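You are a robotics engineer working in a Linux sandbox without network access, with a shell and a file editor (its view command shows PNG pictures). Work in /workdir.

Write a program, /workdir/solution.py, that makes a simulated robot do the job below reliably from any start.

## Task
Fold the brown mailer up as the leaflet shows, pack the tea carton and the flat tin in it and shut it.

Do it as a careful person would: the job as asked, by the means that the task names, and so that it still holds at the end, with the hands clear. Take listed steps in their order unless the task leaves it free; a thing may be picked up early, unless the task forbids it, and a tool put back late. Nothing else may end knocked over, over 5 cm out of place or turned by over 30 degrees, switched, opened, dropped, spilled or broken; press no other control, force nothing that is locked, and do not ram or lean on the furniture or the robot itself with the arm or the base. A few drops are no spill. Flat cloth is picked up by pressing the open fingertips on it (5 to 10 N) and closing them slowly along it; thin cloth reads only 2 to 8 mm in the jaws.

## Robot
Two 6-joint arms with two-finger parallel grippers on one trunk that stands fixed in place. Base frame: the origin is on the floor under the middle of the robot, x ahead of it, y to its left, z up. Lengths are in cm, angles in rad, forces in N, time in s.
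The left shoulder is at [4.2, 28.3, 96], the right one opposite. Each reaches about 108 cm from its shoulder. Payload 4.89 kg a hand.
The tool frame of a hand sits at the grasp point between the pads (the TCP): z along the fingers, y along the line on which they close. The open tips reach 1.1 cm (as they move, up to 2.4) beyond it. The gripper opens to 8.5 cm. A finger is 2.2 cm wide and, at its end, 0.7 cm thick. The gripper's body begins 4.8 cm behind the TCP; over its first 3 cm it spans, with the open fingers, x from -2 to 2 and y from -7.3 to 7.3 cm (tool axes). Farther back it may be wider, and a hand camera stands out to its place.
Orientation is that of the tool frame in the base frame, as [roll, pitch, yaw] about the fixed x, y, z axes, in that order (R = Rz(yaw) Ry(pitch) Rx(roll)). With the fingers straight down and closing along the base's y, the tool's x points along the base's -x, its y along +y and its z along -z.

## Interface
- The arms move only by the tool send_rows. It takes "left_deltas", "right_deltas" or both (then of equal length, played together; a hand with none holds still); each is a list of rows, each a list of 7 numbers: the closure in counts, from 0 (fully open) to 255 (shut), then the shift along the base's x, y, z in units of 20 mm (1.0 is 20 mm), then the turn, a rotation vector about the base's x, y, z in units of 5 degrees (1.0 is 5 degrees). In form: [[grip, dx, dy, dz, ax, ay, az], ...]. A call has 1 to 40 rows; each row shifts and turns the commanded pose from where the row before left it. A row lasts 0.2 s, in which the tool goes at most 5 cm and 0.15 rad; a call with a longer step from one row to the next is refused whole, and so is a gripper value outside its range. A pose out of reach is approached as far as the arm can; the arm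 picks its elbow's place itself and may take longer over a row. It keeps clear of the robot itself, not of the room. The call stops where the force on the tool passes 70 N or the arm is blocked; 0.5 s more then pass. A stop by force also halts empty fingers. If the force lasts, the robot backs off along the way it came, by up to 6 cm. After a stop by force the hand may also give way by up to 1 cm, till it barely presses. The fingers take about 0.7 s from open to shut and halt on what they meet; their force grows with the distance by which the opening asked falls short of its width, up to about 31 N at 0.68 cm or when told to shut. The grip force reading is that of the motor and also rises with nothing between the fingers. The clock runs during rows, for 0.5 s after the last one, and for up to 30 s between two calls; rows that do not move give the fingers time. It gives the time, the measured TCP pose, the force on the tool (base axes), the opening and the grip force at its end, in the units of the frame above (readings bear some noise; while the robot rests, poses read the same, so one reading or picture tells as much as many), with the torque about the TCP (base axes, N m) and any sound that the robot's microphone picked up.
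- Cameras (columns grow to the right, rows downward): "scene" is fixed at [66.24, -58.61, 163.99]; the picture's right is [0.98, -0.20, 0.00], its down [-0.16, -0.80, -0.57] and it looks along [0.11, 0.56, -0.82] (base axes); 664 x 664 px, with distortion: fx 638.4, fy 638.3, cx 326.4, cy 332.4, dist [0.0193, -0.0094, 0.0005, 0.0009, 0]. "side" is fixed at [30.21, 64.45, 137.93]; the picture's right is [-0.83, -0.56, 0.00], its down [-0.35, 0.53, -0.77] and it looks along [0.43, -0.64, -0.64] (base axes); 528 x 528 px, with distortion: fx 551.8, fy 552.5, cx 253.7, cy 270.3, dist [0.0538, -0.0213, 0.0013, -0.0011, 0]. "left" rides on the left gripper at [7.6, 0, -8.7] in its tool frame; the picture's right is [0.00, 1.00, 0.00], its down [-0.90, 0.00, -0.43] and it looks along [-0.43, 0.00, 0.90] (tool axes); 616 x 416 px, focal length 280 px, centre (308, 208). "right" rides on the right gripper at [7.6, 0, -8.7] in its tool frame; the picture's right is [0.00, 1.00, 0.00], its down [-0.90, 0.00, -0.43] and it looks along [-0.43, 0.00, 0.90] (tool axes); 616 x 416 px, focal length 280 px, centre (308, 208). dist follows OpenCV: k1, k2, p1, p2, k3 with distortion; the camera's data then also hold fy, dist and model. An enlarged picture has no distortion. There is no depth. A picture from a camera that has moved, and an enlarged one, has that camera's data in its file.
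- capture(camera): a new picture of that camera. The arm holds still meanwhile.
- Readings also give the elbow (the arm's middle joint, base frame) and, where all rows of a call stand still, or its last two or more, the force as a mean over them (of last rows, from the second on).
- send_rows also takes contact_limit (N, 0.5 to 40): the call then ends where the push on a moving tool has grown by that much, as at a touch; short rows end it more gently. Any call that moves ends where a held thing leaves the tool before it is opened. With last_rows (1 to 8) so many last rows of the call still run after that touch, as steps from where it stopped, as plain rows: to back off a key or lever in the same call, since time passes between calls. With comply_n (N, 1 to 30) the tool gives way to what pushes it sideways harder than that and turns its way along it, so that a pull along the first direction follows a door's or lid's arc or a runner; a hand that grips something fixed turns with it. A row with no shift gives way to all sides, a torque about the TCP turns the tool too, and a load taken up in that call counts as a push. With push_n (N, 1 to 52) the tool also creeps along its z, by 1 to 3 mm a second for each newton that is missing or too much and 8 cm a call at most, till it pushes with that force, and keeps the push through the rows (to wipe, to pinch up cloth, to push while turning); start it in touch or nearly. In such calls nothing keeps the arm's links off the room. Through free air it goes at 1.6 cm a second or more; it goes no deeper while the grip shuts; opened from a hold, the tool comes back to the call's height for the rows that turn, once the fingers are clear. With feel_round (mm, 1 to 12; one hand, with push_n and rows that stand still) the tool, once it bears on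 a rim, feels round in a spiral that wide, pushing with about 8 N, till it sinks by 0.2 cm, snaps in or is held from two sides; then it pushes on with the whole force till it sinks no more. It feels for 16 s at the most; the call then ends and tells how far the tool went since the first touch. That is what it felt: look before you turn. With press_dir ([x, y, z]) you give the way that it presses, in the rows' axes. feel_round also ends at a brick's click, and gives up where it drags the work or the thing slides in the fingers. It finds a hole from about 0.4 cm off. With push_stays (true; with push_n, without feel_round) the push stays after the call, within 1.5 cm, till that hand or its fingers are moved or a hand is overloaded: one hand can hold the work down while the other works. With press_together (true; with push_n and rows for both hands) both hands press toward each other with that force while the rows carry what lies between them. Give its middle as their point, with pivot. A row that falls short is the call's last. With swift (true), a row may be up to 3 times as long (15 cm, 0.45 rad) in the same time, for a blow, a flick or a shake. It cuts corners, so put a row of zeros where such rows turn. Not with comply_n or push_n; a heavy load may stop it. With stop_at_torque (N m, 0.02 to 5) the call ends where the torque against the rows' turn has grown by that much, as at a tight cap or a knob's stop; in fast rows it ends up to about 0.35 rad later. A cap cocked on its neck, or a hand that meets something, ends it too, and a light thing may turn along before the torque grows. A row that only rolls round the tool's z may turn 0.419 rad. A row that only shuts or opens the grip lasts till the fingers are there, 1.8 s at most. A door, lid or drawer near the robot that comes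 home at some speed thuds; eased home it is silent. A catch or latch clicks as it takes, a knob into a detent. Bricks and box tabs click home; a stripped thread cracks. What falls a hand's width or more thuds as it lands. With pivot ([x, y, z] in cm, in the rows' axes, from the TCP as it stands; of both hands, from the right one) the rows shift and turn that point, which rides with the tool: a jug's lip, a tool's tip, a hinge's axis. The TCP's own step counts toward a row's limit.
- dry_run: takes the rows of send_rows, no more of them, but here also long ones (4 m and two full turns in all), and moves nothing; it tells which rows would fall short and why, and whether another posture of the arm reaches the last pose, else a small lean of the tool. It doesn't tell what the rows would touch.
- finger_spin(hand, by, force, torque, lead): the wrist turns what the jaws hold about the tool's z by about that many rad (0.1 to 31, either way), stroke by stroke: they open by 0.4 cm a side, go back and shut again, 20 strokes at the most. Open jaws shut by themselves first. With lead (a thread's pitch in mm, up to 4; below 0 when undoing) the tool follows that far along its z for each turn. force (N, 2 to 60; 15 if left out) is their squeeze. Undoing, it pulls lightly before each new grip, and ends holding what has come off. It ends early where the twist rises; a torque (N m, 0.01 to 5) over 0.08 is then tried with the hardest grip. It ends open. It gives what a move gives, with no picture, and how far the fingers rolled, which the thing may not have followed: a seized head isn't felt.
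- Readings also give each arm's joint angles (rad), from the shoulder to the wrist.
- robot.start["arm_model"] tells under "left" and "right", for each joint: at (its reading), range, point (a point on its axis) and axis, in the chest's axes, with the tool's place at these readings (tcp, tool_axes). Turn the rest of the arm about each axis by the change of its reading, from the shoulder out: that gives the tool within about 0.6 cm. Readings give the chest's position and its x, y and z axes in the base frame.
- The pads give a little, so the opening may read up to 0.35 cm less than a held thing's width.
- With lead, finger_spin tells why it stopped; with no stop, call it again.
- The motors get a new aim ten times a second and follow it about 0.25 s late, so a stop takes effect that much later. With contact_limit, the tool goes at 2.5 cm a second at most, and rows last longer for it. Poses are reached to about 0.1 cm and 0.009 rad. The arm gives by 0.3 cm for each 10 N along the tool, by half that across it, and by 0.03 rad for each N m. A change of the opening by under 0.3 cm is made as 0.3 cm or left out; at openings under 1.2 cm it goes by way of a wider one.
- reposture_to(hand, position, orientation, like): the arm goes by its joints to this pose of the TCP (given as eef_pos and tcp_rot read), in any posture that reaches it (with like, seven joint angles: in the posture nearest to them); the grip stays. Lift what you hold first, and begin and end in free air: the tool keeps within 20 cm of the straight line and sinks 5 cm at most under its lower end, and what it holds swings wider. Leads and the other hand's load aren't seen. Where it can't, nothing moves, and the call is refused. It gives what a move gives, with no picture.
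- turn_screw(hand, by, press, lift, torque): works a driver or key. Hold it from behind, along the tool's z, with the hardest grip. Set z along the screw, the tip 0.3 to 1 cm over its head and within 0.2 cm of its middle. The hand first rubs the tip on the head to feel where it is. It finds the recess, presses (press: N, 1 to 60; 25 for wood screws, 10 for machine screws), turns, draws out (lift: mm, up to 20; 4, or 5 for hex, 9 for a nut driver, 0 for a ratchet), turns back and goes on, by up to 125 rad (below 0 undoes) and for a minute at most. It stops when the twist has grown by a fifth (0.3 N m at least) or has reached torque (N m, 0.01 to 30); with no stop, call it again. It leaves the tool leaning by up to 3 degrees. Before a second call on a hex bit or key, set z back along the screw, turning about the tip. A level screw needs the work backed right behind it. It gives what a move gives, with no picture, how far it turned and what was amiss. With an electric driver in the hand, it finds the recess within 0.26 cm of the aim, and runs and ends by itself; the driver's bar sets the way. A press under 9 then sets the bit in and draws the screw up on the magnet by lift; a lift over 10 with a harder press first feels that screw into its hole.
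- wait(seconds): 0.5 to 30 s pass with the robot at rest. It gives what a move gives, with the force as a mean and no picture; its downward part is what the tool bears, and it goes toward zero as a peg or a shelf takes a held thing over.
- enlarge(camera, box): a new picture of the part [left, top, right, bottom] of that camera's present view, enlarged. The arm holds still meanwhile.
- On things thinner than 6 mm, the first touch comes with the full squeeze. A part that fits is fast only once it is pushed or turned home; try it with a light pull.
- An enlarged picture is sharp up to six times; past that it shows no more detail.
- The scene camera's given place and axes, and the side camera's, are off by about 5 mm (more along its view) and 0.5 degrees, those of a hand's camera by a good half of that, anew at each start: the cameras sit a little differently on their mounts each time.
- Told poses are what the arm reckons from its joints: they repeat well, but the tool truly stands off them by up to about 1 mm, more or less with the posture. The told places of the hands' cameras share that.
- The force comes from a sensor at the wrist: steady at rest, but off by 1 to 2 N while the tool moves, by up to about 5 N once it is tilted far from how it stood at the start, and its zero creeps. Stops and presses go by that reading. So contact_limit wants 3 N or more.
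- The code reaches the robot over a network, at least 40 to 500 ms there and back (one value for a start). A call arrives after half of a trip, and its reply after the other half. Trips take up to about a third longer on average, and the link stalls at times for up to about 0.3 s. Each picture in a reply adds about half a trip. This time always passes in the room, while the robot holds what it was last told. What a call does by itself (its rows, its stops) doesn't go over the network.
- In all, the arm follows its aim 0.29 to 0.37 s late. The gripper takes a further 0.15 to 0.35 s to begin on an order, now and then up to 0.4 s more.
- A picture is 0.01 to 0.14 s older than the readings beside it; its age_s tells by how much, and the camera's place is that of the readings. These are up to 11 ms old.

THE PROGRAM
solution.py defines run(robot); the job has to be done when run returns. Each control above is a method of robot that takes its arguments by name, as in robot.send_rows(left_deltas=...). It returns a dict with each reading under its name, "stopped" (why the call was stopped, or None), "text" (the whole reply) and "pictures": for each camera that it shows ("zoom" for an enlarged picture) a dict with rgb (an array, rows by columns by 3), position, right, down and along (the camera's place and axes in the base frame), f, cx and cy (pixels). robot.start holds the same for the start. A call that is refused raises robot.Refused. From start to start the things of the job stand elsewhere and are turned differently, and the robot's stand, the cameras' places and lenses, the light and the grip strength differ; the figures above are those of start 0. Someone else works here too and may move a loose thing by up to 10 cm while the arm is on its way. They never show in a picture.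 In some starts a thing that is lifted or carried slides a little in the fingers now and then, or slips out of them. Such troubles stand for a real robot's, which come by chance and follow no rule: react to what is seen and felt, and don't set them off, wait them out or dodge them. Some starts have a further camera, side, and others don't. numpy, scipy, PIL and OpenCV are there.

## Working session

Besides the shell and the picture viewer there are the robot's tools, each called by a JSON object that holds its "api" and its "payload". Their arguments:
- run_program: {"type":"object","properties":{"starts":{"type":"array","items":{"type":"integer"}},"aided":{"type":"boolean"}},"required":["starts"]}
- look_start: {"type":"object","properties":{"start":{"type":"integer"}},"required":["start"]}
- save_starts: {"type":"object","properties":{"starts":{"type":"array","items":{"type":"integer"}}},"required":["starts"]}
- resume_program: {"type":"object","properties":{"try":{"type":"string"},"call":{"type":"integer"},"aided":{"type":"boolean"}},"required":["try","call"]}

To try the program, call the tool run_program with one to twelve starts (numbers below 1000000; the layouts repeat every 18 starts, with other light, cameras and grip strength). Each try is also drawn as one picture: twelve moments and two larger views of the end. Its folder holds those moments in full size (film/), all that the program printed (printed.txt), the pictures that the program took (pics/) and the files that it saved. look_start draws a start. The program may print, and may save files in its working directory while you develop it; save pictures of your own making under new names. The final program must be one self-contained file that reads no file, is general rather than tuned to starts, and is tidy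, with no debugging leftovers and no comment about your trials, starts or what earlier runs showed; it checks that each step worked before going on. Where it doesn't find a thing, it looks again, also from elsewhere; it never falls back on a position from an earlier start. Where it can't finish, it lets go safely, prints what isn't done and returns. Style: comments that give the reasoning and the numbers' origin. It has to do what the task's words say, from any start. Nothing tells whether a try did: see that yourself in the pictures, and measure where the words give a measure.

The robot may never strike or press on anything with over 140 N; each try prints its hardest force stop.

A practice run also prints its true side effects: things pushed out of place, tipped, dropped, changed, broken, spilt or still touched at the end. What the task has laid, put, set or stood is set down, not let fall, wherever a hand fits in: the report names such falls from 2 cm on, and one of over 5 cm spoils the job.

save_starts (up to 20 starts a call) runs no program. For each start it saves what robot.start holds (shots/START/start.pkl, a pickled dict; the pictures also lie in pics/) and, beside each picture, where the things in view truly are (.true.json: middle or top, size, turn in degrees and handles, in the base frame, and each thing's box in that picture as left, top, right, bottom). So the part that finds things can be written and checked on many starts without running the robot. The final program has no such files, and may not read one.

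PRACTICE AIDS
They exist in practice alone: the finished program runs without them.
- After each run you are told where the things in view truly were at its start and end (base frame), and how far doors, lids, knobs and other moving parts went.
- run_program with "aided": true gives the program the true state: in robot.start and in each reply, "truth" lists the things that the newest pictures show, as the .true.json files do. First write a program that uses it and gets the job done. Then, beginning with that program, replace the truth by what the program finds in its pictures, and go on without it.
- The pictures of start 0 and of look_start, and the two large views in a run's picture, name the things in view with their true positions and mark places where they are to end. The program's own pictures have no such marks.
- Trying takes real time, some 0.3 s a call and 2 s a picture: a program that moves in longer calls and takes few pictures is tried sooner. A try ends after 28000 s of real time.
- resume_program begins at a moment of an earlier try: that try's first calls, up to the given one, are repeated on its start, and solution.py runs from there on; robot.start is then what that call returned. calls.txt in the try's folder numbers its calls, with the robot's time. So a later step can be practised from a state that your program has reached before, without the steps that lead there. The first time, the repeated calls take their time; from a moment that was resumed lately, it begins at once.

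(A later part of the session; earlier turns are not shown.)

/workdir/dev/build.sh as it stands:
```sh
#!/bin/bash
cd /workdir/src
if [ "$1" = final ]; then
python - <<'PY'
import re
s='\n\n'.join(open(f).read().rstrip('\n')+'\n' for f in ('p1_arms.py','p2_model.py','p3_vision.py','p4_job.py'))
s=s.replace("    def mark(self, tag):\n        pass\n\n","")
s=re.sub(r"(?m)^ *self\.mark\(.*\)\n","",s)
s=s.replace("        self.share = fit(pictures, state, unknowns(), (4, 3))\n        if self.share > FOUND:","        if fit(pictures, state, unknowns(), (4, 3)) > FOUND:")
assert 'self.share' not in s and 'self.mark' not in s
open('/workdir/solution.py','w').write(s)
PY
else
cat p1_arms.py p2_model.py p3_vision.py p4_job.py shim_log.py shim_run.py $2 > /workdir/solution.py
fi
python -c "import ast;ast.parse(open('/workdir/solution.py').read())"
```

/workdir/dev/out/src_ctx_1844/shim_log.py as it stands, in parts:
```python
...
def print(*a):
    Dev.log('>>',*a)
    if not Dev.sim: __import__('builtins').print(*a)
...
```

View /workdir/dev/out/t.png

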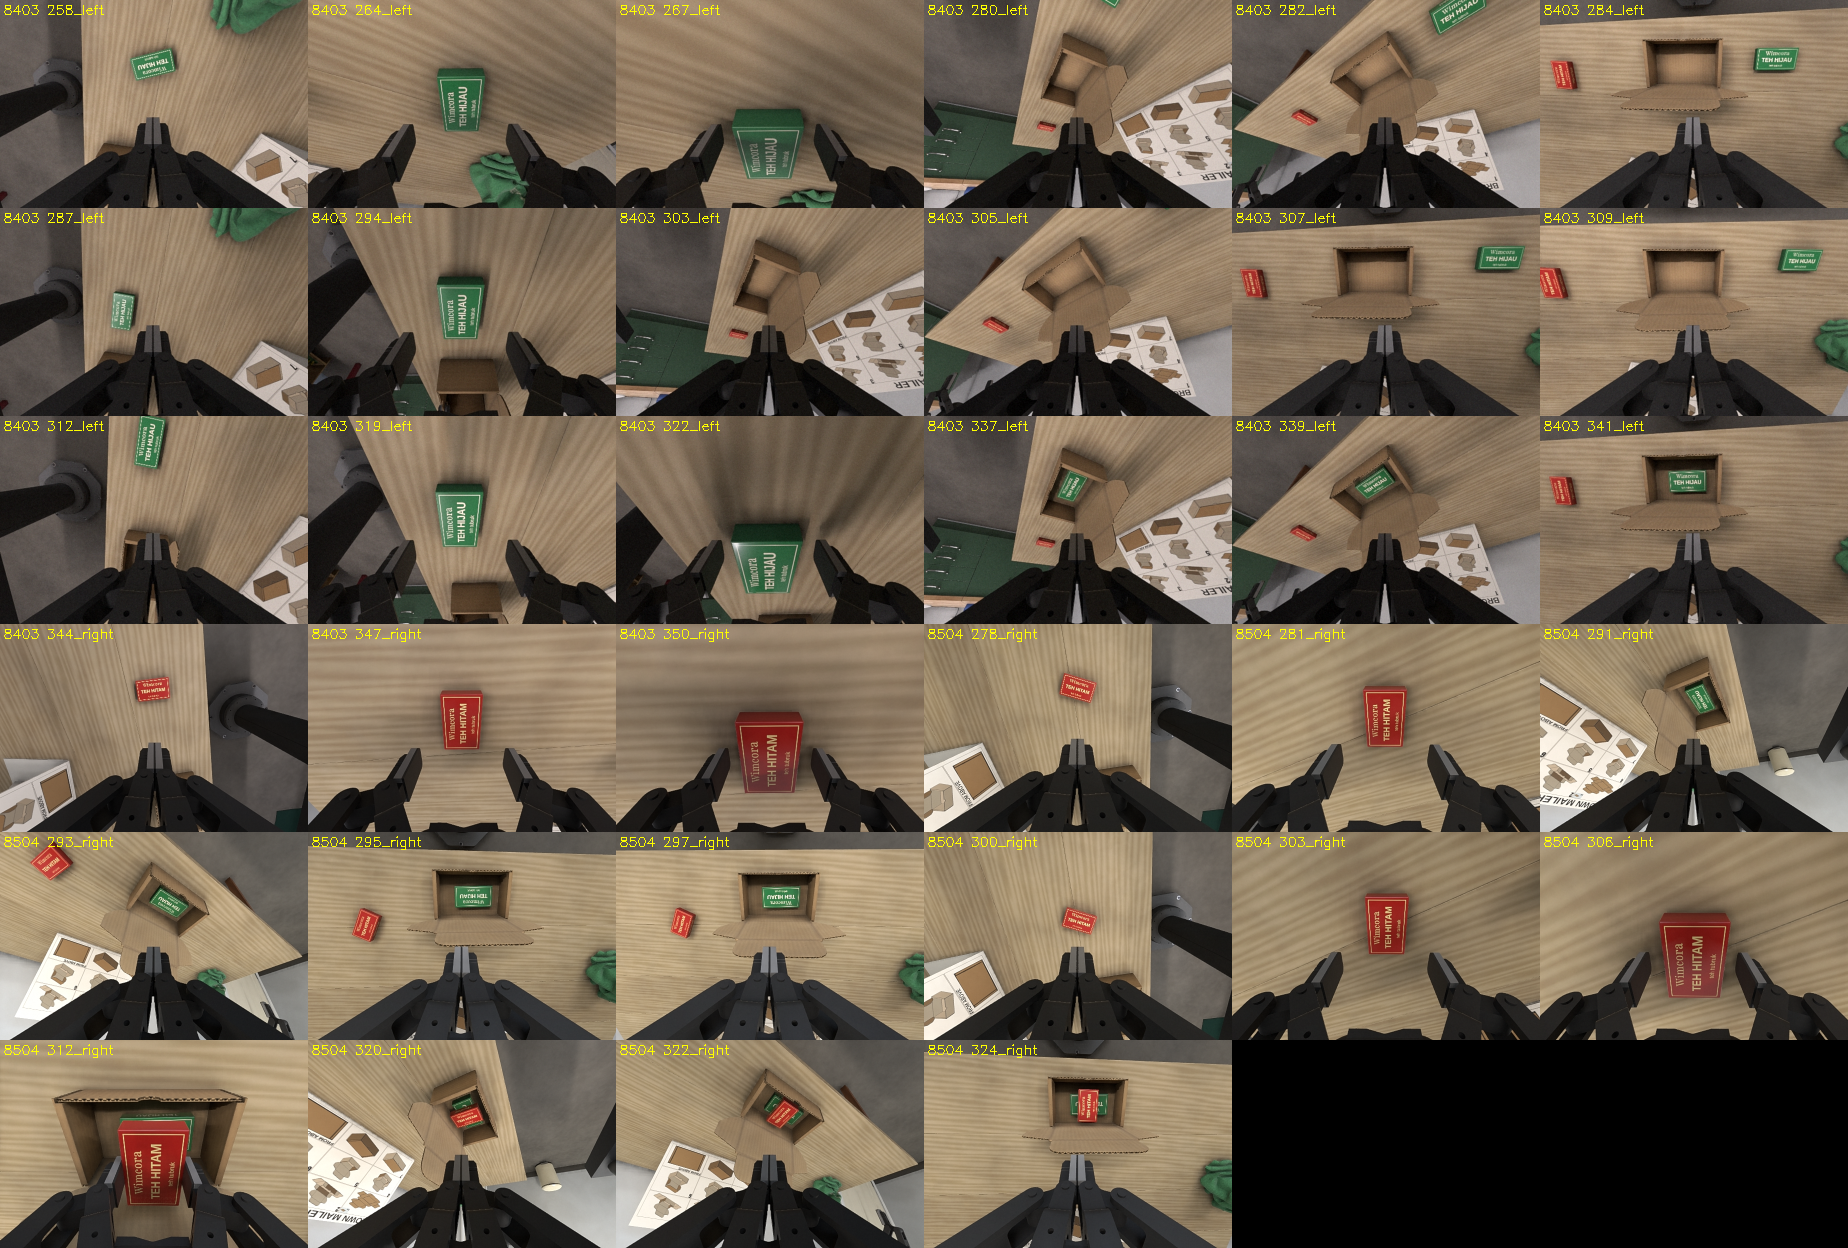

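```bash
cd /workdir && dev/build.sh final && cp solution.py dev/out/final_v3.py && awk 'length>120{print FILENAME": "FNR": "length}' solution.py; python -c "
print([(s,s%18) for s in (10816,11703,12606,13507,14410,15314,16217,17116,18002,18905,19809,20713)])
for y in (-14.7,-8,0,5.4):
    print(y,[s*d for s in (1,-1) for d in (32, 20, 44, 8, 26, 38, 14) if d - s * y > 13])"
```

```text
[(10816, 16), (11703, 3), (12606, 6), (13507, 7), (14410, 10), (15314, 14), (16217, 17), (17116, 16), (18002, 2), (18905, 5), (19809, 9), (20713, 13)]
-14.7 [32, 20, 44, 8, 26, 38, 14, -32, -44, -38]
-8 [32, 20, 44, 8, 26, 38, 14, -32, -44, -26, -38]
0 [32, 20, 44, 26, 38, 14, -32, -20, -44, -26, -38, -14]
5.4 [32, 20, 44, 26, 38, -32, -20, -44, -8, -26, -38, -14]
```

{"api": "run_program", "payload": {"starts": [10816,11703,12606,13507,14410,15314,16217,17116,18002,18905,19809,20713]}}

```text
start 10816: the program ran to its end; ended at 728 s after 337 calls; force stops 0; side effects: none; picture: runs/042_start10816/film.png
truly, at the start (base frame, cm): brown mailer middle [35.0, -14.7, 74.1], turned -117.0 degrees; tea carton middle [36.0, 18.4, 75.0], turned -174.0 degrees; brown mailer inside top [35.4, -14.9, 74.3], turned -117.0 degrees; flat tin middle [36.7, -38.4, 74.9], turned -74.0 degrees; mailer leaflet middle [75.2, -10.9, 87.3], turned -91.0 degrees; brown mailer left lid wing middle [55.1, -13.3, 74.1], turned to 0.0 degrees (shut 90.0, open 0.0); brown mailer left back ear middle [47.7, -8.5, 74.1], turned to 0.0 degrees (shut 90.0, open 0.0); brown mailer left inner wall middle [43.6, 2.4, 74.1], turned to 0.0 degrees (shut 90.0, open 0.0); brown mailer left wall top middle [42.1, -0.6, 74.1], turned to 0.0 degrees (shut 90.0, open 0.0); brown mailer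 left outer wall middle [40.5, -3.8, 74.1], turned to -0.0 degrees (shut 90.0, open 0.0); brown mailer lid middle [50.4, -22.5, 74.1], turned to -0.0 degrees (shut 90.0, open 0.0); brown mailer tuck flap middle [57.7, -26.1, 74.1], turned to -0.0 degrees (shut 90.0, open 0.0); brown mailer right lid wing middle [45.8, -31.6, 74.1], turned to 0.0 degrees (shut 90.0, open 0.0); brown mailer back wall middle [42.8, -18.6, 74.1], turned to -0.0 degrees (shut 90.0, open 0.0); brown mailer left front ear middle [32.4, -0.8, 74.1], turned to -0.0 degrees (shut 90.0, open 0.0); brown mailer right back ear middle [37.6, -28.5, 74.1], turned to 0.0 degrees (shut 90.0, open 0.0)
truly, at the end (base frame, cm): brown mailer middle [44.5, -9.6, 74.1], turned -91.0 degrees; tea carton middle [45.0, -8.7, 75.3], turned 91.0 degrees; brown mailer inside top [44.9, -9.7, 74.3], turned -91.0 degrees; flat tin middle [45.2, -9.2, 77.2], turned 179.0 degrees; brown mailer right wall top middle [44.4, -18.4, 80.5], turned to 90.0 degrees (shut 90.0, open 0.0); brown mailer right back ear middle [47.4, -18.5, 77.1], turned to 89.5 degrees (shut 90.0, open 0.0); brown mailer right outer wall middle [44.4, -18.7, 77.3], turned to 89.6 degrees (shut 90.0, open 0.0); brown mailer right lid wing middle [44.5, -17.6, 77.9], turned to 89.9 degrees (shut 90.0, open 0.0); brown mailer right inner wall middle [44.4, -18.0, 77.4], turned to 89.3 degrees (shut 90.0, open 0.0); brown mailer right front ear middle [41.2, -18.4, 77.2], turned to 89.5 degrees (shut 90.0, open 0.0); green t-shirt middle [56.7, 45.3, 77.7], its own corners (two of the hem, then the upper outer ends) [[55.7, 36.9, 74.2], [53.9, 46.0, 74.2], [66.8, 46.9, 74.1], [49.2, 39.5, 74.1]], the middle of its top edge [63.6, 54.1, 74.7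], 17% lying open; brown mailer lid middle [44.6, -9.6, 80.2], turned to 91.4 degrees (shut 90.0, open 0.0); brown mailer back wall middle [50.0, -9.7, 77.3], turned to 91.0 degrees (shut 90.0, open 0.0); brown mailer tuck flap middle [39.2, -9.6, 77.2], turned to 88.2 degrees (shut 90.0, open 0.0); brown mailer front wall middle [38.9, -9.6, 77.3], turned to 89.3 degrees (shut 90.0, open 0.0); brown mailer left wall top middle [44.6, -0.9, 80.4], turned to 90.7 degrees (shut 90.0, open 0.0)
truly, parts that move: brown mailer left lid wing turns from 90 (shut) to 0 (open) degrees: 0 at the start, 0 to 156.1 on the way, 89.7 at the end; brown mailer left back ear turns from 90 (shut) to 0 (open) degrees: 0 at the start, -33.8 to 153.1 on the way, 89.5 at the end; brown mailer left inner wall turns from 90 (shut) to 0 (open) degrees: 0 at the start, 0 to 110.2 on the way, 88.7 at the end; brown mailer left wall top turns from 90 (shut) to 0 (open) degrees: 0 at the start, -0.4 to 99.2 on the way, 90.7 at the end; brown mailer left outer wall turns from 90 (shut) to 0 (open) degrees: -0 at the start, -0 to 90.4 on the way, 89.6 at the end; brown mailer lid turns from 90 (shut) to 0 (open) degrees: -0 at the start, -5.3 to 91.4 on the way, 91.4 at the end; brown mailer tuck flap turns from 90 (shut) to 0 (open) degrees: -0 at the start, -0 to 123.9 on the way, 88.2 at the end; brown mailer right lid wing turns from 90 (shut) to 0 (open) degrees: 0 at the start, 0 to 159.3 on the way, 89.9 at the end
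lay_tin: the jaws are empty
The mailer is folded, packed and shut.

start 11703: the program ran to its end; ended at 855 s after 333 calls; force stops 0; side effects: none; picture: runs/042_start11703/film.png
truly, at the start (base frame, cm): brown mailer middle [37.3, -9.6, 74.1], turned -93.0 degrees; tea carton middle [41.3, 24.7, 75.0], turned 154.0 degrees; brown mailer inside top [37.7, -9.6, 74.3], turned -93.0 degrees; flat tin middle [42.5, -42.4, 74.9], turned -111.0 degrees; brown mailer left lid wing middle [55.0, -0.1, 74.1], turned to 0.0 degrees (shut 90.0, open 0.0); brown mailer left back ear middle [46.4, 1.2, 74.1], turned to 0.0 degrees (shut 90.0, open 0.0); mailer leaflet middle [80.3, -2.2, 87.3], turned -79.0 degrees; brown mailer left inner wall middle [38.2, 9.6, 74.1], turned to 0.0 degrees (shut 90.0, open 0.0); brown mailer left wall top middle [38.0, 6.1, 74.1], turned to 0.0 degrees (shut 90.0, open 0.0); brown mailer lid middle [54.5, -10.4, 74.1], turned to -0.0 degrees (shut 90.0, open 0.0); brown mailer left outer wall middle [37.8, 2.7, 74.1], turned to -0.0 degrees (shut 90.0, open 0.0); brown mailer tuck flap middle [62.7, -10.8, 74.1], turned to -0.0 degrees (shut 90.0, open 0.0); brown mailer back wall middle [46.0, -10.0, 74.1], turned to -0.0 degrees (shut 90.0, open 0.0); brown mailer left front ear middle [29.2, 2.0, 74.1], turned to -0.0 degrees (shut 90.0, open 0.0); brown mailer right lid wing middle [54.0, -20.6, 74.1], turned to 0.0 degrees (shut 90.0, open 0.0); brown mailer right back ear middle [45.3, -21.2, 74.1], turned to 0.0 degrees (shut 90.0, open 0.0)
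truly, at the end (base frame, cm): brown mailer middle [47.5, -8.1, 74.1], turned -90.0 degrees; tea carton middle [47.6, -6.9, 75.3], turned 92.0 degrees; brown mailer inside top [47.9, -8.1, 74.3], turned -90.0 degrees; flat tin middle [48.2, -7.7, 77.2], turned 180.0 degrees; brown mailer right wall top middle [47.5, -16.9, 80.4], turned to 92.7 degrees (shut 90.0, open 0.0); brown mailer right outer wall middle [47.5, -17.2, 77.3], turned to 89.6 degrees (shut 90.0, open 0.0); brown mailer right back ear middle [50.5, -16.9, 77.1], turned to 89.5 degrees (shut 90.0, open 0.0); brown mailer right lid wing middle [47.6, -16.0, 77.9], turned to 90.8 degrees (shut 90.0, open 0.0); brown mailer right inner wall middle [47.5, -16.5, 77.3], turned to 86.7 degrees (shut 90.0, open 0.0); brown mailer right front ear middle [44.3, -16.9, 77.2], turned to 89.5 degrees (shut 90.0, open 0.0); brown mailer lid middle [47.5, -8.1, 80.2], turned to 91.3 degrees (shut 90.0, open 0.0); green t-shirt middle [61.7, 50.3, 77.7], its own corners (two of the hem, then the upper outer ends) [[60.7, 41.9, 74.2], [58.9, 51.0, 74.2], [71.8, 51.9, 74.1], [54.2, 44.5, 74.1]], the middle of its top edge [68.6, 59.1, 74.7], 17% lying open; brown mailer back wall middle [53.0, -8.1, 77.3], turned to 91.1 degrees (shut 90.0, open 0.0); brown mailer tuck flap middle [42.2, -8.1, 77.2], turned to 88.2 degrees (shut 90.0, open 0.0); brown mailer front wall middle [41.9, -8.1, 77.3], turned to 89.3 degrees (shut 90.0, open 0.0); brown mailer left wall top middle [47.5, 0.7, 80.5], turned to 88.3 degrees (shut 90.0, open 0.0)
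truly, parts that move: brown mailer left lid wing turns from 90 (shut) to 0 (open) degrees: 0 at the start, 0 to 156.5 on the way, 90.9 at the end; brown mailer left back ear turns from 90 (shut) to 0 (open) degrees: 0 at the start, -36.6 to 152 on the way, 89.5 at the end; brown mailer left inner wall turns from 90 (shut) to 0 (open) degrees: 0 at the start, 0 to 109.5 on the way, 91 at the end; brown mailer left wall top turns from 90 (shut) to 0 (open) degrees: 0 at the start, -0.5 to 99.2 on the way, 88.3 at the end; brown mailer lid turns from 90 (shut) to 0 (open) degrees: -0 at the start, -3.4 to 91.4 on the way, 91.3 at the end; brown mailer left outer wall turns from 90 (shut) to 0 (open) degrees: -0 at the start, -0 to 90.4 on the way, 89.6 at the end; brown mailer tuck flap turns from 90 (shut) to 0 (open) degrees: -0 at the start, -0 to 110.6 on the way, 88.2 at the end; brown mailer back wall turns from 90 (shut) to 0 (open) degrees: -0 at the start, -0 to 150.2 on the way, 91.1 at the end
lay_tin: the flat tin has been moved
The mailer is folded, packed and shut.

start 12606: the program ran to its end; ended at 807 s after 365 calls; force stops 0; side effects: none; picture: runs/042_start12606/film.png
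truly, at the start (base frame, cm): brown mailer middle [55.0, -3.1, 74.1], turned -74.0 degrees; tea carton middle [54.1, 31.9, 75.0], turned -71.0 degrees; brown mailer inside top [55.4, -3.0, 74.3], turned -74.0 degrees; flat tin middle [55.7, -34.0, 74.9], turned 17.0 degrees; brown mailer left lid wing middle [68.7, 11.5, 74.1], turned to 0.0 degrees (shut 90.0, open 0.0); brown mailer left back ear middle [60.1, 10.0, 74.1], turned to 0.0 degrees (shut 90.0, open 0.0); brown mailer left inner wall middle [49.7, 15.3, 74.1], turned to 0.0 degrees (shut 90.0, open 0.0); brown mailer left wall top middle [50.6, 12.0, 74.1], turned to 0.0 degrees (shut 90.0, open 0.0); brown mailer right inner wall middle [60.3, -21.6, 74.1], turned to 0.0 degrees (shut 90.0, open 0.0); brown mailer right wall top middle [59.4, -18.3, 74.1], turned to 0.0 degrees (shut 90.0, open 0.0); brown mailer left outer wall middle [51.6, 8.6, 74.1], turned to -0.0 degrees (shut 90.0, open 0.0); brown mailer right outer wall middle [58.4, -14.9, 74.1], turned to -0.0 degrees (shut 90.0, open 0.0); brown mailer lid middle [71.6, 1.6, 74.1], turned to -0.0 degrees (shut 90.0, open 0.0); brown mailer right front ear middle [49.9, -16.3, 74.1], turned to -0.0 degrees (shut 90.0, open 0.0); brown mailer tuck flap middle [79.4, 3.9, 74.1], turned to -0.0 degrees (shut 90.0, open 0.0); brown mailer back wall middle [63.4, -0.7, 74.1], turned to -0.0 degrees (shut 90.0, open 0.0)
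truly, at the end (base frame, cm): brown mailer middle [53.6, -2.8, 74.1], turned -91.0 degrees; tea carton middle [53.8, -2.0, 75.3], turned -89.0 degrees; brown mailer inside top [54.0, -2.8, 74.3], turned -91.0 degrees; flat tin middle [54.0, -2.6, 77.2], turned -1.0 degrees; brown mailer right wall top middle [53.5, -11.6, 80.4], turned to 90.6 degrees (shut 90.0, open 0.0); brown mailer right outer wall middle [53.5, -11.9, 77.3], turned to 89.6 degrees (shut 90.0, open 0.0); brown mailer right back ear middle [56.5, -11.6, 77.1], turned to 89.5 degrees (shut 90.0, open 0.0); brown mailer right lid wing middle [53.6, -10.7, 77.9], turned to 89.9 degrees (shut 90.0, open 0.0); brown mailer right inner wall middle [53.5, -11.2, 77.3], turned to 88.8 degrees (shut 90.0, open 0.0); brown mailer right front ear middle [50.4, -11.5, 77.2], turned to 89.5 degrees (shut 90.0, open 0.0); brown mailer left wall top middle [53.7, 6.0, 80.5], turned to 90.3 degrees (shut 90.0, open 0.0); brown mailer left outer wall middle [53.7, 6.3, 77.3], turned to 89.6 degrees (shut 90.0, open 0.0); brown mailer left back ear middle [56.7, 5.9, 77.1], turned to 89.5 degrees (shut 90.0, open 0.0); brown mailer left inner wall middle [53.7, 5.6, 77.3], turned to 89.1 degrees (shut 90.0, open 0.0); brown mailer left lid wing middle [53.8, 5.1, 77.9], turned to 92.6 degrees (shut 90.0, open 0.0); brown mailer left front ear middle [50.6, 6.0, 77.2], turned to 89.5 degrees (shut 90.0, open 0.0)
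truly, parts that move: brown mailer left lid wing turns from 90 (shut) to 0 (open) degrees: 0 at the start, 0 to 160.6 on the way, 92.6 at the end; brown mailer left back ear turns from 90 (shut) to 0 (open) degrees: 0 at the start, -45.7 to 152.9 on the way, 89.5 at the end; brown mailer left inner wall turns from 90 (shut) to 0 (open) degrees: 0 at the start, 0 to 109.7 on the way, 89.1 at the end; brown mailer left wall top turns from 90 (shut) to 0 (open) degrees: 0 at the start, -0.4 to 99.3 on the way, 90.3 at the end; brown mailer right inner wall turns from 90 (shut) to 0 (open) degrees: 0 at the start, 0 to 99.1 on the way, 88.8 at the end; brown mailer right wall top turns from 90 (shut) to 0 (open) degrees: 0 at the start, -0.4 to 98 on the way, 90.6 at the end; brown mailer left outer wall turns from 90 (shut) to 0 (open) degrees: -0 at the start, -0.4 to 90.2 on the way, 89.6 at the end; brown mailer right outer wall turns from 90 (shut) to 0 (open) degrees: -0 at the start, -0 to 90.6 on the way, 89.6 at the end
crease_walls: there is no card in the jaws
crease_walls: the front wall is at 1 degrees
roll_side: the right outer wall is at 52 degrees
The mailer is folded, packed and shut.

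start 13507: the program ran to its end; ended at 745 s after 313 calls; force stops 0; side effects: none; picture: runs/042_start13507/film.png
truly, at the start (base frame, cm): brown mailer middle [37.8, 2.3, 74.1], turned -123.0 degrees; tea carton middle [41.7, 30.8, 75.0], turned -50.0 degrees; brown mailer inside top [38.2, 2.1, 74.3], turned -123.0 degrees; flat tin middle [39.9, -29.5, 74.9], turned -163.0 degrees; brown mailer right lid wing middle [46.7, -15.8, 74.1], turned to 0.0 degrees (shut 90.0, open 0.0); brown mailer tuck flap middle [59.1, -11.7, 74.1], turned to -0.0 degrees (shut 90.0, open 0.0); brown mailer lid middle [52.3, -7.2, 74.1], turned to -0.0 degrees (shut 90.0, open 0.0); brown mailer right back ear middle [38.9, -11.8, 74.1], turned to 0.0 degrees (shut 90.0, open 0.0); brown mailer left inner wall middle [48.4, 18.3, 74.1], turned to 0.0 degrees (shut 90.0, open 0.0); brown mailer back wall middle [45.1, -2.5, 74.1], turned to -0.0 degrees (shut 90.0, open 0.0); mailer leaflet middle [80.9, 9.4, 87.3], turned -89.0 degrees; brown mailer left lid wing middle [57.9, 1.4, 74.1], turned to 0.0 degrees (shut 90.0, open 0.0); brown mailer left wall top middle [46.5, 15.4, 74.1], turned to 0.0 degrees (shut 90.0, open 0.0); green t-shirt middle [61.7, 60.2, 77.7], its own corners (two of the hem, then the upper outer ends) [[60.7, 51.9, 74.2], [58.9, 60.9, 74.2], [71.8, 61.9, 74.1], [54.2, 54.5, 74.1]], the middle of its top edge [68.6, 69.0, 74.7], 17% lying open; brown mailer right outer wall middle [31.1, -8.0, 74.1], turned to -0.0 degrees (shut 90.0, open 0.0); brown mailer left outer wall middle [44.6, 12.5, 74.1], turned to -0.0 degrees (shut 90.0, open 0.0)
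truly, at the end (base frame, cm): brown mailer middle [47.4, -0.2, 74.1], turned -90.0 degrees; tea carton middle [47.7, 0.8, 75.3], turned -89.0 degrees; brown mailer inside top [47.8, -0.2, 74.3], turned -90.0 degrees; flat tin middle [48.0, 0.1, 77.2], turned -180.0 degrees; brown mailer right wall top middle [47.3, -9.0, 80.4], turned to 90.6 degrees (shut 90.0, open 0.0); brown mailer left wall top middle [47.4, 8.5, 80.5], turned to 87.7 degrees (shut 90.0, open 0.0); brown mailer right outer wall middle [47.3, -9.3, 77.3], turned to 89.6 degrees (shut 90.0, open 0.0); brown mailer right back ear middle [50.3, -9.0, 77.1], turned to 89.5 degrees (shut 90.0, open 0.0); brown mailer left outer wall middle [47.4, 8.9, 77.3], turned to 89.6 degrees (shut 90.0, open 0.0); brown mailer right lid wing middle [47.4, -8.2, 77.9], turned to 89.1 degrees (shut 90.0, open 0.0); brown mailer left back ear middle [50.5, 8.5, 77.1], turned to 89.5 degrees (shut 90.0, open 0.0); brown mailer right inner wall middle [47.3, -8.6, 77.3], turned to 88.7 degrees (shut 90.0, open 0.0); brown mailer left inner wall middle [47.4, 8.2, 77.4], turned to 91.6 degrees (shut 90.0, open 0.0); brown mailer left lid wing middle [47.5, 7.6, 77.9], turned to 92.1 degrees (shut 90.0, open 0.0); brown mailer right front ear middle [44.2, -9.0, 77.2], turned to 89.5 degrees (shut 90.0, open 0.0); brown mailer left front ear middle [44.3, 8.6, 77.2], turned to 89.5 degrees (shut 90.0, open 0.0)
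truly, parts that move: brown mailer right lid wing turns from 90 (shut) to 0 (open) degrees: 0 at the start, 0 to 157.9 on the way, 89.1 at the end; brown mailer tuck flap turns from 90 (shut) to 0 (open) degrees: -0 at the start, -0 to 111 on the way, 88.3 at the end; brown mailer lid turns from 90 (shut) to 0 (open) degrees: -0 at the start, -4.1 to 91.3 on the way, 91.3 at the end; brown mailer right back ear turns from 90 (shut) to 0 (open) degrees: 0 at the start, -34.4 to 150.6 on the way, 89.5 at the end; brown mailer left inner wall turns from 90 (shut) to 0 (open) degrees: 0 at the start, 0 to 109.9 on the way, 91.6 at the end; brown mailer back wall turns from 90 (shut) to 0 (open) degrees: -0 at the start, -0 to 149.7 on the way, 91.1 at the end; brown mailer left lid wing turns from 90 (shut) to 0 (open) degrees: 0 at the start, 0 to 159.7 on the way, 92.1 at the end; brown mailer left wall top turns from 90 (shut) to 0 (open) degrees: 0 at the start, -0.5 to 95.2 on the way, 87.7 at the end
The mailer is folded, packed and shut.

start 14410: the program ran to its end; ended at 698 s after 312 calls; force stops 0; side effects: none; picture: runs/042_start14410/film.png
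truly, at the start (base frame, cm): brown mailer middle [44.9, -6.5, 74.1], turned -63.0 degrees; tea carton middle [42.6, 29.5, 75.0], turned -48.0 degrees; brown mailer inside top [45.3, -6.4, 74.3], turned -63.0 degrees; flat tin middle [47.2, -34.6, 74.9], turned -121.0 degrees; brown mailer right inner wall middle [53.6, -23.6, 74.1], turned to 0.0 degrees (shut 90.0, open 0.0); brown mailer right wall top middle [52.0, -20.6, 74.1], turned to 0.0 degrees (shut 90.0, open 0.0); brown mailer left lid wing middle [55.7, 10.4, 74.1], turned to 0.0 degrees (shut 90.0, open 0.0); brown mailer right outer wall middle [50.5, -17.5, 74.1], turned to -0.0 degrees (shut 90.0, open 0.0); brown mailer right back ear middle [57.6, -12.7, 74.1], turned to 0.0 degrees (shut 90.0, open 0.0); brown mailer tuck flap middle [67.6, 4.9, 74.1], turned to -0.0 degrees (shut 90.0, open 0.0); brown mailer left back ear middle [47.5, 7.3, 74.1], turned to 0.0 degrees (shut 90.0, open 0.0); brown mailer lid middle [60.3, 1.3, 74.1], turned to -0.0 degrees (shut 90.0, open 0.0); brown mailer right front ear middle [42.3, -20.4, 74.1], turned to -0.0 degrees (shut 90.0, open 0.0); brown mailer right lid wing middle [65.0, -7.9, 74.1], turned to 0.0 degrees (shut 90.0, open 0.0); green t-shirt middle [66.7, 55.3, 77.7], its own corners (two of the hem, then the upper outer ends) [[65.7, 46.9, 74.2], [63.9, 56.0, 74.2], [76.8, 56.9, 74.1], [59.2, 49.5, 74.1]], the middle of its top edge [73.6, 64.1, 74.7], 17% lying open; mailer leaflet middle [85.9, -2.2, 87.3], turned -83.0 degrees
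truly, at the end (base frame, cm): brown mailer middle [54.2, -1.8, 74.1], turned -91.0 degrees; tea carton middle [54.5, -0.9, 75.3], turned -90.0 degrees; brown mailer inside top [54.6, -1.8, 74.3], turned -91.0 degrees; flat tin middle [54.6, -1.5, 77.2], turned 179.0 degrees; brown mailer right wall top middle [54.0, -10.6, 80.5], turned to 89.5 degrees (shut 90.0, open 0.0); brown mailer right outer wall middle [54.0, -10.9, 77.3], turned to 89.6 degrees (shut 90.0, open 0.0); brown mailer right back ear middle [57.0, -10.6, 77.1], turned to 89.5 degrees (shut 90.0, open 0.0); brown mailer right lid wing middle [54.1, -9.8, 77.9], turned to 89.1 degrees (shut 90.0, open 0.0); brown mailer right inner wall middle [54.0, -10.2, 77.4], turned to 89.9 degrees (shut 90.0, open 0.0); brown mailer right front ear middle [50.8, -10.5, 77.2], turned to 89.5 degrees (shut 90.0, open 0.0); brown mailer left wall top middle [54.4, 7.0, 80.4], turned to 90.7 degrees (shut 90.0, open 0.0); brown mailer left outer wall middle [54.4, 7.3, 77.3], turned to 89.6 degrees (shut 90.0, open 0.0); brown mailer left back ear middle [57.4, 6.9, 77.1], turned to 89.5 degrees (shut 90.0, open 0.0); brown mailer left lid wing middle [54.5, 6.2, 77.9], turned to 89.8 degrees (shut 90.0, open 0.0); brown mailer left inner wall middle [54.4, 6.6, 77.3], turned to 88.7 degrees (shut 90.0, open 0.0); green t-shirt middle [66.7, 55.3, 77.7], its own corners (two of the hem, then the upper outer ends) [[65.7, 46.9, 74.2], [63.9, 56.0, 74.2], [76.8, 56.9, 74.1], [59.2, 49.5, 74.1]], the middle of its top edge [73.6, 64.1, 74.7], 17% lying open
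truly, parts that move: brown mailer right inner wall turns from 90 (shut) to 0 (open) degrees: 0 at the start, 0 to 109.3 on the way, 89.9 at the end; brown mailer right wall top turns from 90 (shut) to 0 (open) degrees: 0 at the start, -0.5 to 99 on the way, 89.5 at the end; brown mailer left lid wing turns from 90 (shut) to 0 (open) degrees: 0 at the start, 0 to 157.3 on the way, 89.8 at the end; brown mailer right outer wall turns from 90 (shut) to 0 (open) degrees: -0 at the start, -0 to 90.4 on the way, 89.6 at the end; brown mailer right back ear turns from 90 (shut) to 0 (open) degrees: 0 at the start, -34.8 to 149.5 on the way, 89.5 at the end; brown mailer tuck flap turns from 90 (shut) to 0 (open) degrees: -0 at the start, -0 to 117.2 on the way, 88.2 at the end; brown mailer left back ear turns from 90 (shut) to 0 (open) degrees: 0 at the start, -34.8 to 151 on the way, 89.5 at the end; brown mailer lid turns from 90 (shut) to 0 (open) degrees: -0 at the start, -5 to 91.4 on the way, 91.4 at the end
The mailer is folded, packed and shut.

start 15314: the program ran to its end; ended at 763 s after 330 calls; force stops 0; side effects: none; picture: runs/042_start15314/film.png
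truly, at the start (base frame, cm): brown mailer middle [60.4, -0.7, 74.1], turned -125.0 degrees; tea carton middle [62.2, 36.9, 75.0], turned -163.0 degrees; brown mailer inside top [60.8, -1.0, 74.3], turned -125.0 degrees; flat tin middle [63.2, -33.3, 74.9], turned 107.0 degrees; brown mailer right lid wing middle [68.7, -19.1, 74.1], turned to 0.0 degrees (shut 90.0, open 0.0); brown mailer left front ear middle [59.9, 13.4, 74.1], turned to -0.0 degrees (shut 90.0, open 0.0); brown mailer right back ear middle [61.0, -14.8, 74.1], turned to 0.0 degrees (shut 90.0, open 0.0); brown mailer tuck flap middle [81.2, -15.3, 74.1], turned to -0.0 degrees (shut 90.0, open 0.0); brown mailer left inner wall middle [71.5, 14.9, 74.1], turned to 0.0 degrees (shut 90.0, open 0.0); brown mailer left wall top middle [69.5, 12.1, 74.1], turned to 0.0 degrees (shut 90.0, open 0.0); brown mailer lid middle [74.5, -10.7, 74.1], turned to -0.0 degrees (shut 90.0, open 0.0); brown mailer right inner wall middle [49.4, -16.4, 74.1], turned to 0.0 degrees (shut 90.0, open 0.0); brown mailer left outer wall middle [67.5, 9.3, 74.1], turned to -0.0 degrees (shut 90.0, open 0.0); brown mailer right wall top middle [51.4, -13.6, 74.1], turned to 0.0 degrees (shut 90.0, open 0.0); brown mailer front wall middle [53.3, 4.3, 74.1], turned to 0.0 degrees (shut 90.0, open 0.0); brown mailer right outer wall middle [53.4, -10.8, 74.1], turned to -0.0 degrees (shut 90.0, open 0.0)
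truly, at the end (base frame, cm): brown mailer middle [54.5, -0.1, 74.1], turned -91.0 degrees; tea carton middle [55.0, 1.2, 75.3], turned 92.0 degrees; brown mailer inside top [54.9, -0.1, 74.3], turned -91.0 degrees; brown mailer right wall top middle [54.4, -8.9, 80.5], turned to 88.5 degrees (shut 90.0, open 0.0); brown mailer left wall top middle [54.6, 8.7, 80.5], turned to 89.4 degrees (shut 90.0, open 0.0); brown mailer right outer wall middle [54.4, -9.2, 77.3], turned to 89.6 degrees (shut 90.0, open 0.0); brown mailer left outer wall middle [54.6, 9.0, 77.3], turned to 89.6 degrees (shut 90.0, open 0.0); brown mailer left back ear middle [57.6, 8.7, 77.1], turned to 89.5 degrees (shut 90.0, open 0.0); brown mailer right inner wall middle [54.4, -8.5, 77.4], turned to 90.8 degrees (shut 90.0, open 0.0); brown mailer right lid wing middle [54.5, -7.9, 77.9], turned to 92.1 degrees (shut 90.0, open 0.0); brown mailer left inner wall middle [54.5, 8.3, 77.4], turned to 89.9 degrees (shut 90.0, open 0.0); brown mailer left lid wing middle [54.7, 7.8, 77.9], turned to 91.2 degrees (shut 90.0, open 0.0); brown mailer right front ear middle [51.2, -8.8, 77.2], turned to 89.5 degrees (shut 90.0, open 0.0); brown mailer left front ear middle [51.4, 8.7, 77.2], turned to 89.5 degrees (shut 90.0, open 0.0); brown mailer lid middle [54.5, -0.1, 80.2], turned to 91.3 degrees (shut 90.0, open 0.0); brown mailer back wall middle [60.0, -0.1, 77.3], turned to 91.1 degrees (shut 90.0, open 0.0)
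truly, parts that move: brown mailer right lid wing turns from 90 (shut) to 0 (open) degrees: 0 at the start, 0 to 161.7 on the way, 92.1 at the end; brown mailer left front ear turns from 90 (shut) to 0 (open) degrees: -0 at the start, -27.8 to 146.2 on the way, 89.5 at the end; brown mailer right back ear turns from 90 (shut) to 0 (open) degrees: 0 at the start, -39.2 to 145.1 on the way, 89.5 at the end; brown mailer tuck flap turns from 90 (shut) to 0 (open) degrees: -0 at the start, -0 to 109.2 on the way, 88.2 at the end; brown mailer left inner wall turns from 90 (shut) to 0 (open) degrees: 0 at the start, 0 to 109.6 on the way, 89.9 at the end; brown mailer left wall top turns from 90 (shut) to 0 (open) degrees: 0 at the start, -0.5 to 99 on the way, 89.4 at the end; brown mailer lid turns from 90 (shut) to 0 (open) degrees: -0 at the start, -6.2 to 91.4 on the way, 91.3 at the end; brown mailer right inner wall turns from 90 (shut) to 0 (open) degrees: 0 at the start, 0 to 108.2 on the way, 90.8 at the end
The mailer is folded, packed and shut.

start 16217: the program ran to its end; ended at 678 s after 311 calls; force stops 0; side effects: none; picture: runs/042_start16217/film.png
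truly, at the start (base frame, cm): brown mailer middle [39.4, -8.7, 74.1], turned -94.0 degrees; tea carton middle [40.4, 21.2, 75.0], turned -5.0 degrees; brown mailer inside top [39.8, -8.7, 74.3], turned -94.0 degrees; flat tin middle [43.0, -38.4, 74.9], turned -167.0 degrees; brown mailer left lid wing middle [57.3, 0.5, 74.1], turned to 0.0 degrees (shut 90.0, open 0.0); brown mailer left back ear middle [48.7, 2.0, 74.1], turned to 0.0 degrees (shut 90.0, open 0.0); brown mailer left wall top middle [40.4, 7.0, 74.1], turned to 0.0 degrees (shut 90.0, open 0.0); brown mailer left inner wall middle [40.7, 10.4, 74.1], turned to 0.0 degrees (shut 90.0, open 0.0); brown mailer left outer wall middle [40.2, 3.5, 74.1], turned to -0.0 degrees (shut 90.0, open 0.0); mailer leaflet middle [80.5, -4.4, 87.3], turned -82.0 degrees; brown mailer lid middle [56.7, -9.8, 74.1], turned to -0.0 degrees (shut 90.0, open 0.0); brown mailer back wall middle [48.1, -9.2, 74.1], turned to -0.0 degrees (shut 90.0, open 0.0); brown mailer right lid wing middle [56.0, -20.0, 74.1], turned to 0.0 degrees (shut 90.0, open 0.0); brown mailer tuck flap middle [64.8, -10.3, 74.1], turned to -0.0 degrees (shut 90.0, open 0.0); brown mailer right inner wall middle [38.2, -27.8, 74.1], turned to 0.0 degrees (shut 90.0, open 0.0); brown mailer right back ear middle [47.3, -20.4, 74.1], turned to 0.0 degrees (shut 90.0, open 0.0)
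truly, at the end (base frame, cm): brown mailer middle [48.5, -8.6, 74.1], turned -91.0 degrees; tea carton middle [48.5, -7.7, 75.3], turned -90.0 degrees; brown mailer inside top [48.9, -8.6, 74.3], turned -91.0 degrees; brown mailer right wall top middle [48.4, -17.3, 80.4], turned to 92.1 degrees (shut 90.0, open 0.0); brown mailer right outer wall middle [48.3, -17.7, 77.3], turned to 89.6 degrees (shut 90.0, open 0.0); brown mailer right back ear middle [51.4, -17.4, 77.1], turned to 89.5 degrees (shut 90.0, open 0.0); brown mailer right lid wing middle [48.5, -16.4, 77.9], turned to 93.0 degrees (shut 90.0, open 0.0); brown mailer right inner wall middle [48.4, -17.0, 77.3], turned to 87.3 degrees (shut 90.0, open 0.0); brown mailer lid middle [48.5, -8.6, 80.2], turned to 91.3 degrees (shut 90.0, open 0.0); green t-shirt middle [61.7, 50.3, 77.7], its own corners (two of the hem, then the upper outer ends) [[60.7, 41.9, 74.2], [58.9, 51.0, 74.2], [71.8, 51.9, 74.1], [54.2, 44.5, 74.1]], the middle of its top edge [68.6, 59.1, 74.7], 17% lying open; brown mailer back wall middle [54.0, -8.7, 77.3], turned to 91.1 degrees (shut 90.0, open 0.0); brown mailer tuck flap middle [43.2, -8.5, 77.2], turned to 88.3 degrees (shut 90.0, open 0.0); brown mailer front wall middle [42.9, -8.5, 77.3], turned to 89.2 degrees (shut 90.0, open 0.0); brown mailer left wall top middle [48.6, 0.2, 80.5], turned to 89.7 degrees (shut 90.0, open 0.0); brown mailer left lid wing middle [48.7, -0.7, 77.9], turned to 90.8 degrees (shut 90.0, open 0.0); brown mailer left outer wall middle [48.6, 0.5, 77.3], turned to 89.6 degrees (shut 90.0, open 0.0)
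truly, parts that move: brown mailer left lid wing turns from 90 (shut) to 0 (open) degrees: 0 at the start, 0 to 159.6 on the way, 90.8 at the end; brown mailer left back ear turns from 90 (shut) to 0 (open) degrees: 0 at the start, -41.1 to 151.9 on the way, 89.5 at the end; brown mailer left wall top turns from 90 (shut) to 0 (open) degrees: 0 at the start, -0.5 to 97.9 on the way, 89.7 at the end; brown mailer left inner wall turns from 90 (shut) to 0 (open) degrees: 0 at the start, 0 to 109.5 on the way, 89.7 at the end; brown mailer left outer wall turns from 90 (shut) to 0 (open) degrees: -0 at the start, -0 to 90.4 on the way, 89.6 at the end; brown mailer lid turns from 90 (shut) to 0 (open) degrees: -0 at the start, -2.6 to 91.3 on the way, 91.3 at the end; brown mailer back wall turns from 90 (shut) to 0 (open) degrees: -0 at the start, -0 to 151.4 on the way, 91.1 at the end; brown mailer right lid wing turns from 90 (shut) to 0 (open) degrees: 0 at the start, 0 to 161.6 on the way, 93 at the end
The mailer is folded, packed and shut.

start 17116: the program ran to its end; ended at 707 s after 310 calls; force stops 0; side effects: none; picture: runs/042_start17116/film.png
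truly, at the start (base frame, cm): brown mailer middle [35.0, -14.7, 74.1], turned -117.0 degrees; tea carton middle [36.0, 18.4, 75.0], turned -174.0 degrees; brown mailer inside top [35.4, -14.9, 74.3], turned -117.0 degrees; flat tin middle [36.7, -38.4, 74.9], turned -74.0 degrees; brown mailer left inner wall middle [43.6, 2.4, 74.1], turned to 0.0 degrees (shut 90.0, open 0.0); brown mailer left wall top middle [42.1, -0.6, 74.1], turned to 0.0 degrees (shut 90.0, open 0.0); mailer leaflet middle [75.2, -10.9, 87.3], turned -91.0 degrees; brown mailer left back ear middle [47.7, -8.5, 74.1], turned to 0.0 degrees (shut 90.0, open 0.0); brown mailer left outer wall middle [40.5, -3.8, 74.1], turned to -0.0 degrees (shut 90.0, open 0.0); brown mailer left lid wing middle [55.1, -13.3, 74.1], turned to 0.0 degrees (shut 90.0, open 0.0); brown mailer right lid wing middle [45.8, -31.6, 74.1], turned to 0.0 degrees (shut 90.0, open 0.0); brown mailer tuck flap middle [57.7, -26.1, 74.1], turned to -0.0 degrees (shut 90.0, open 0.0); brown mailer left front ear middle [32.4, -0.8, 74.1], turned to -0.0 degrees (shut 90.0, open 0.0); brown mailer lid middle [50.4, -22.5, 74.1], turned to -0.0 degrees (shut 90.0, open 0.0); brown mailer right back ear middle [37.6, -28.5, 74.1], turned to 0.0 degrees (shut 90.0, open 0.0); brown mailer back wall middle [42.8, -18.6, 74.1], turned to -0.0 degrees (shut 90.0, open 0.0)
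truly, at the end (base frame, cm): brown mailer middle [44.3, -9.3, 74.1], turned -90.0 degrees; tea carton middle [44.4, -8.2, 75.3], turned 92.0 degrees; brown mailer inside top [44.7, -9.3, 74.3], turned -90.0 degrees; brown mailer right wall top middle [44.3, -18.1, 80.4], turned to 90.8 degrees (shut 90.0, open 0.0); brown mailer right outer wall middle [44.3, -18.4, 77.3], turned to 89.6 degrees (shut 90.0, open 0.0); brown mailer right lid wing middle [44.4, -17.2, 77.9], turned to 91.1 degrees (shut 90.0, open 0.0); brown mailer right inner wall middle [44.3, -17.7, 77.3], turned to 88.5 degrees (shut 90.0, open 0.0); brown mailer right front ear middle [41.2, -18.1, 77.2], turned to 89.5 degrees (shut 90.0, open 0.0); green t-shirt middle [56.7, 45.3, 77.7], its own corners (two of the hem, then the upper outer ends) [[55.7, 36.9, 74.2], [53.9, 46.0, 74.2], [66.8, 46.9, 74.1], [49.2, 39.5, 74.1]], the middle of its top edge [63.6, 54.1, 74.7], 17% lying open; brown mailer lid middle [44.3, -9.3, 80.2], turned to 91.3 degrees (shut 90.0, open 0.0); brown mailer back wall middle [49.7, -9.2, 77.3], turned to 91.1 degrees (shut 90.0, open 0.0); brown mailer tuck flap middle [39.0, -9.3, 77.2], turned to 88.3 degrees (shut 90.0, open 0.0); brown mailer front wall middle [38.7, -9.3, 77.3], turned to 89.3 degrees (shut 90.0, open 0.0); brown mailer left wall top middle [44.2, -0.5, 80.5], turned to 88.2 degrees (shut 90.0, open 0.0); brown mailer left lid wing middle [44.3, -1.4, 77.9], turned to 91.6 degrees (shut 90.0, open 0.0); brown mailer left inner wall middle [44.2, -0.9, 77.4], turned to 91.1 degrees (shut 90.0, open 0.0)
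truly, parts that move: brown mailer left inner wall turns from 90 (shut) to 0 (open) degrees: 0 at the start, 0 to 108.8 on the way, 91.1 at the end; brown mailer left wall top turns from 90 (shut) to 0 (open) degrees: 0 at the start, -0.5 to 99.1 on the way, 88.2 at the end; brown mailer left back ear turns from 90 (shut) to 0 (open) degrees: 0 at the start, -31.3 to 151 on the way, 89.5 at the end; brown mailer left outer wall turns from 90 (shut) to 0 (open) degrees: -0 at the start, -0 to 90.3 on the way, 89.6 at the end; brown mailer left lid wing turns from 90 (shut) to 0 (open) degrees: 0 at the start, 0 to 159.3 on the way, 91.6 at the end; brown mailer right lid wing turns from 90 (shut) to 0 (open) degrees: 0 at the start, 0 to 158.1 on the way, 91.1 at the end; brown mailer tuck flap turns from 90 (shut) to 0 (open) degrees: -0 at the start, -0 to 111.8 on the way, 88.3 at the end; brown mailer left front ear turns from 90 (shut) to 0 (open) degrees: -0 at the start, -41.1 to 145.6 on the way, 89.5 at the end
The mailer is folded, packed and shut.

start 18002: the program ran to its end; ended at 693 s after 311 calls; force stops 0; side effects: none; picture: runs/042_start18002/film.png
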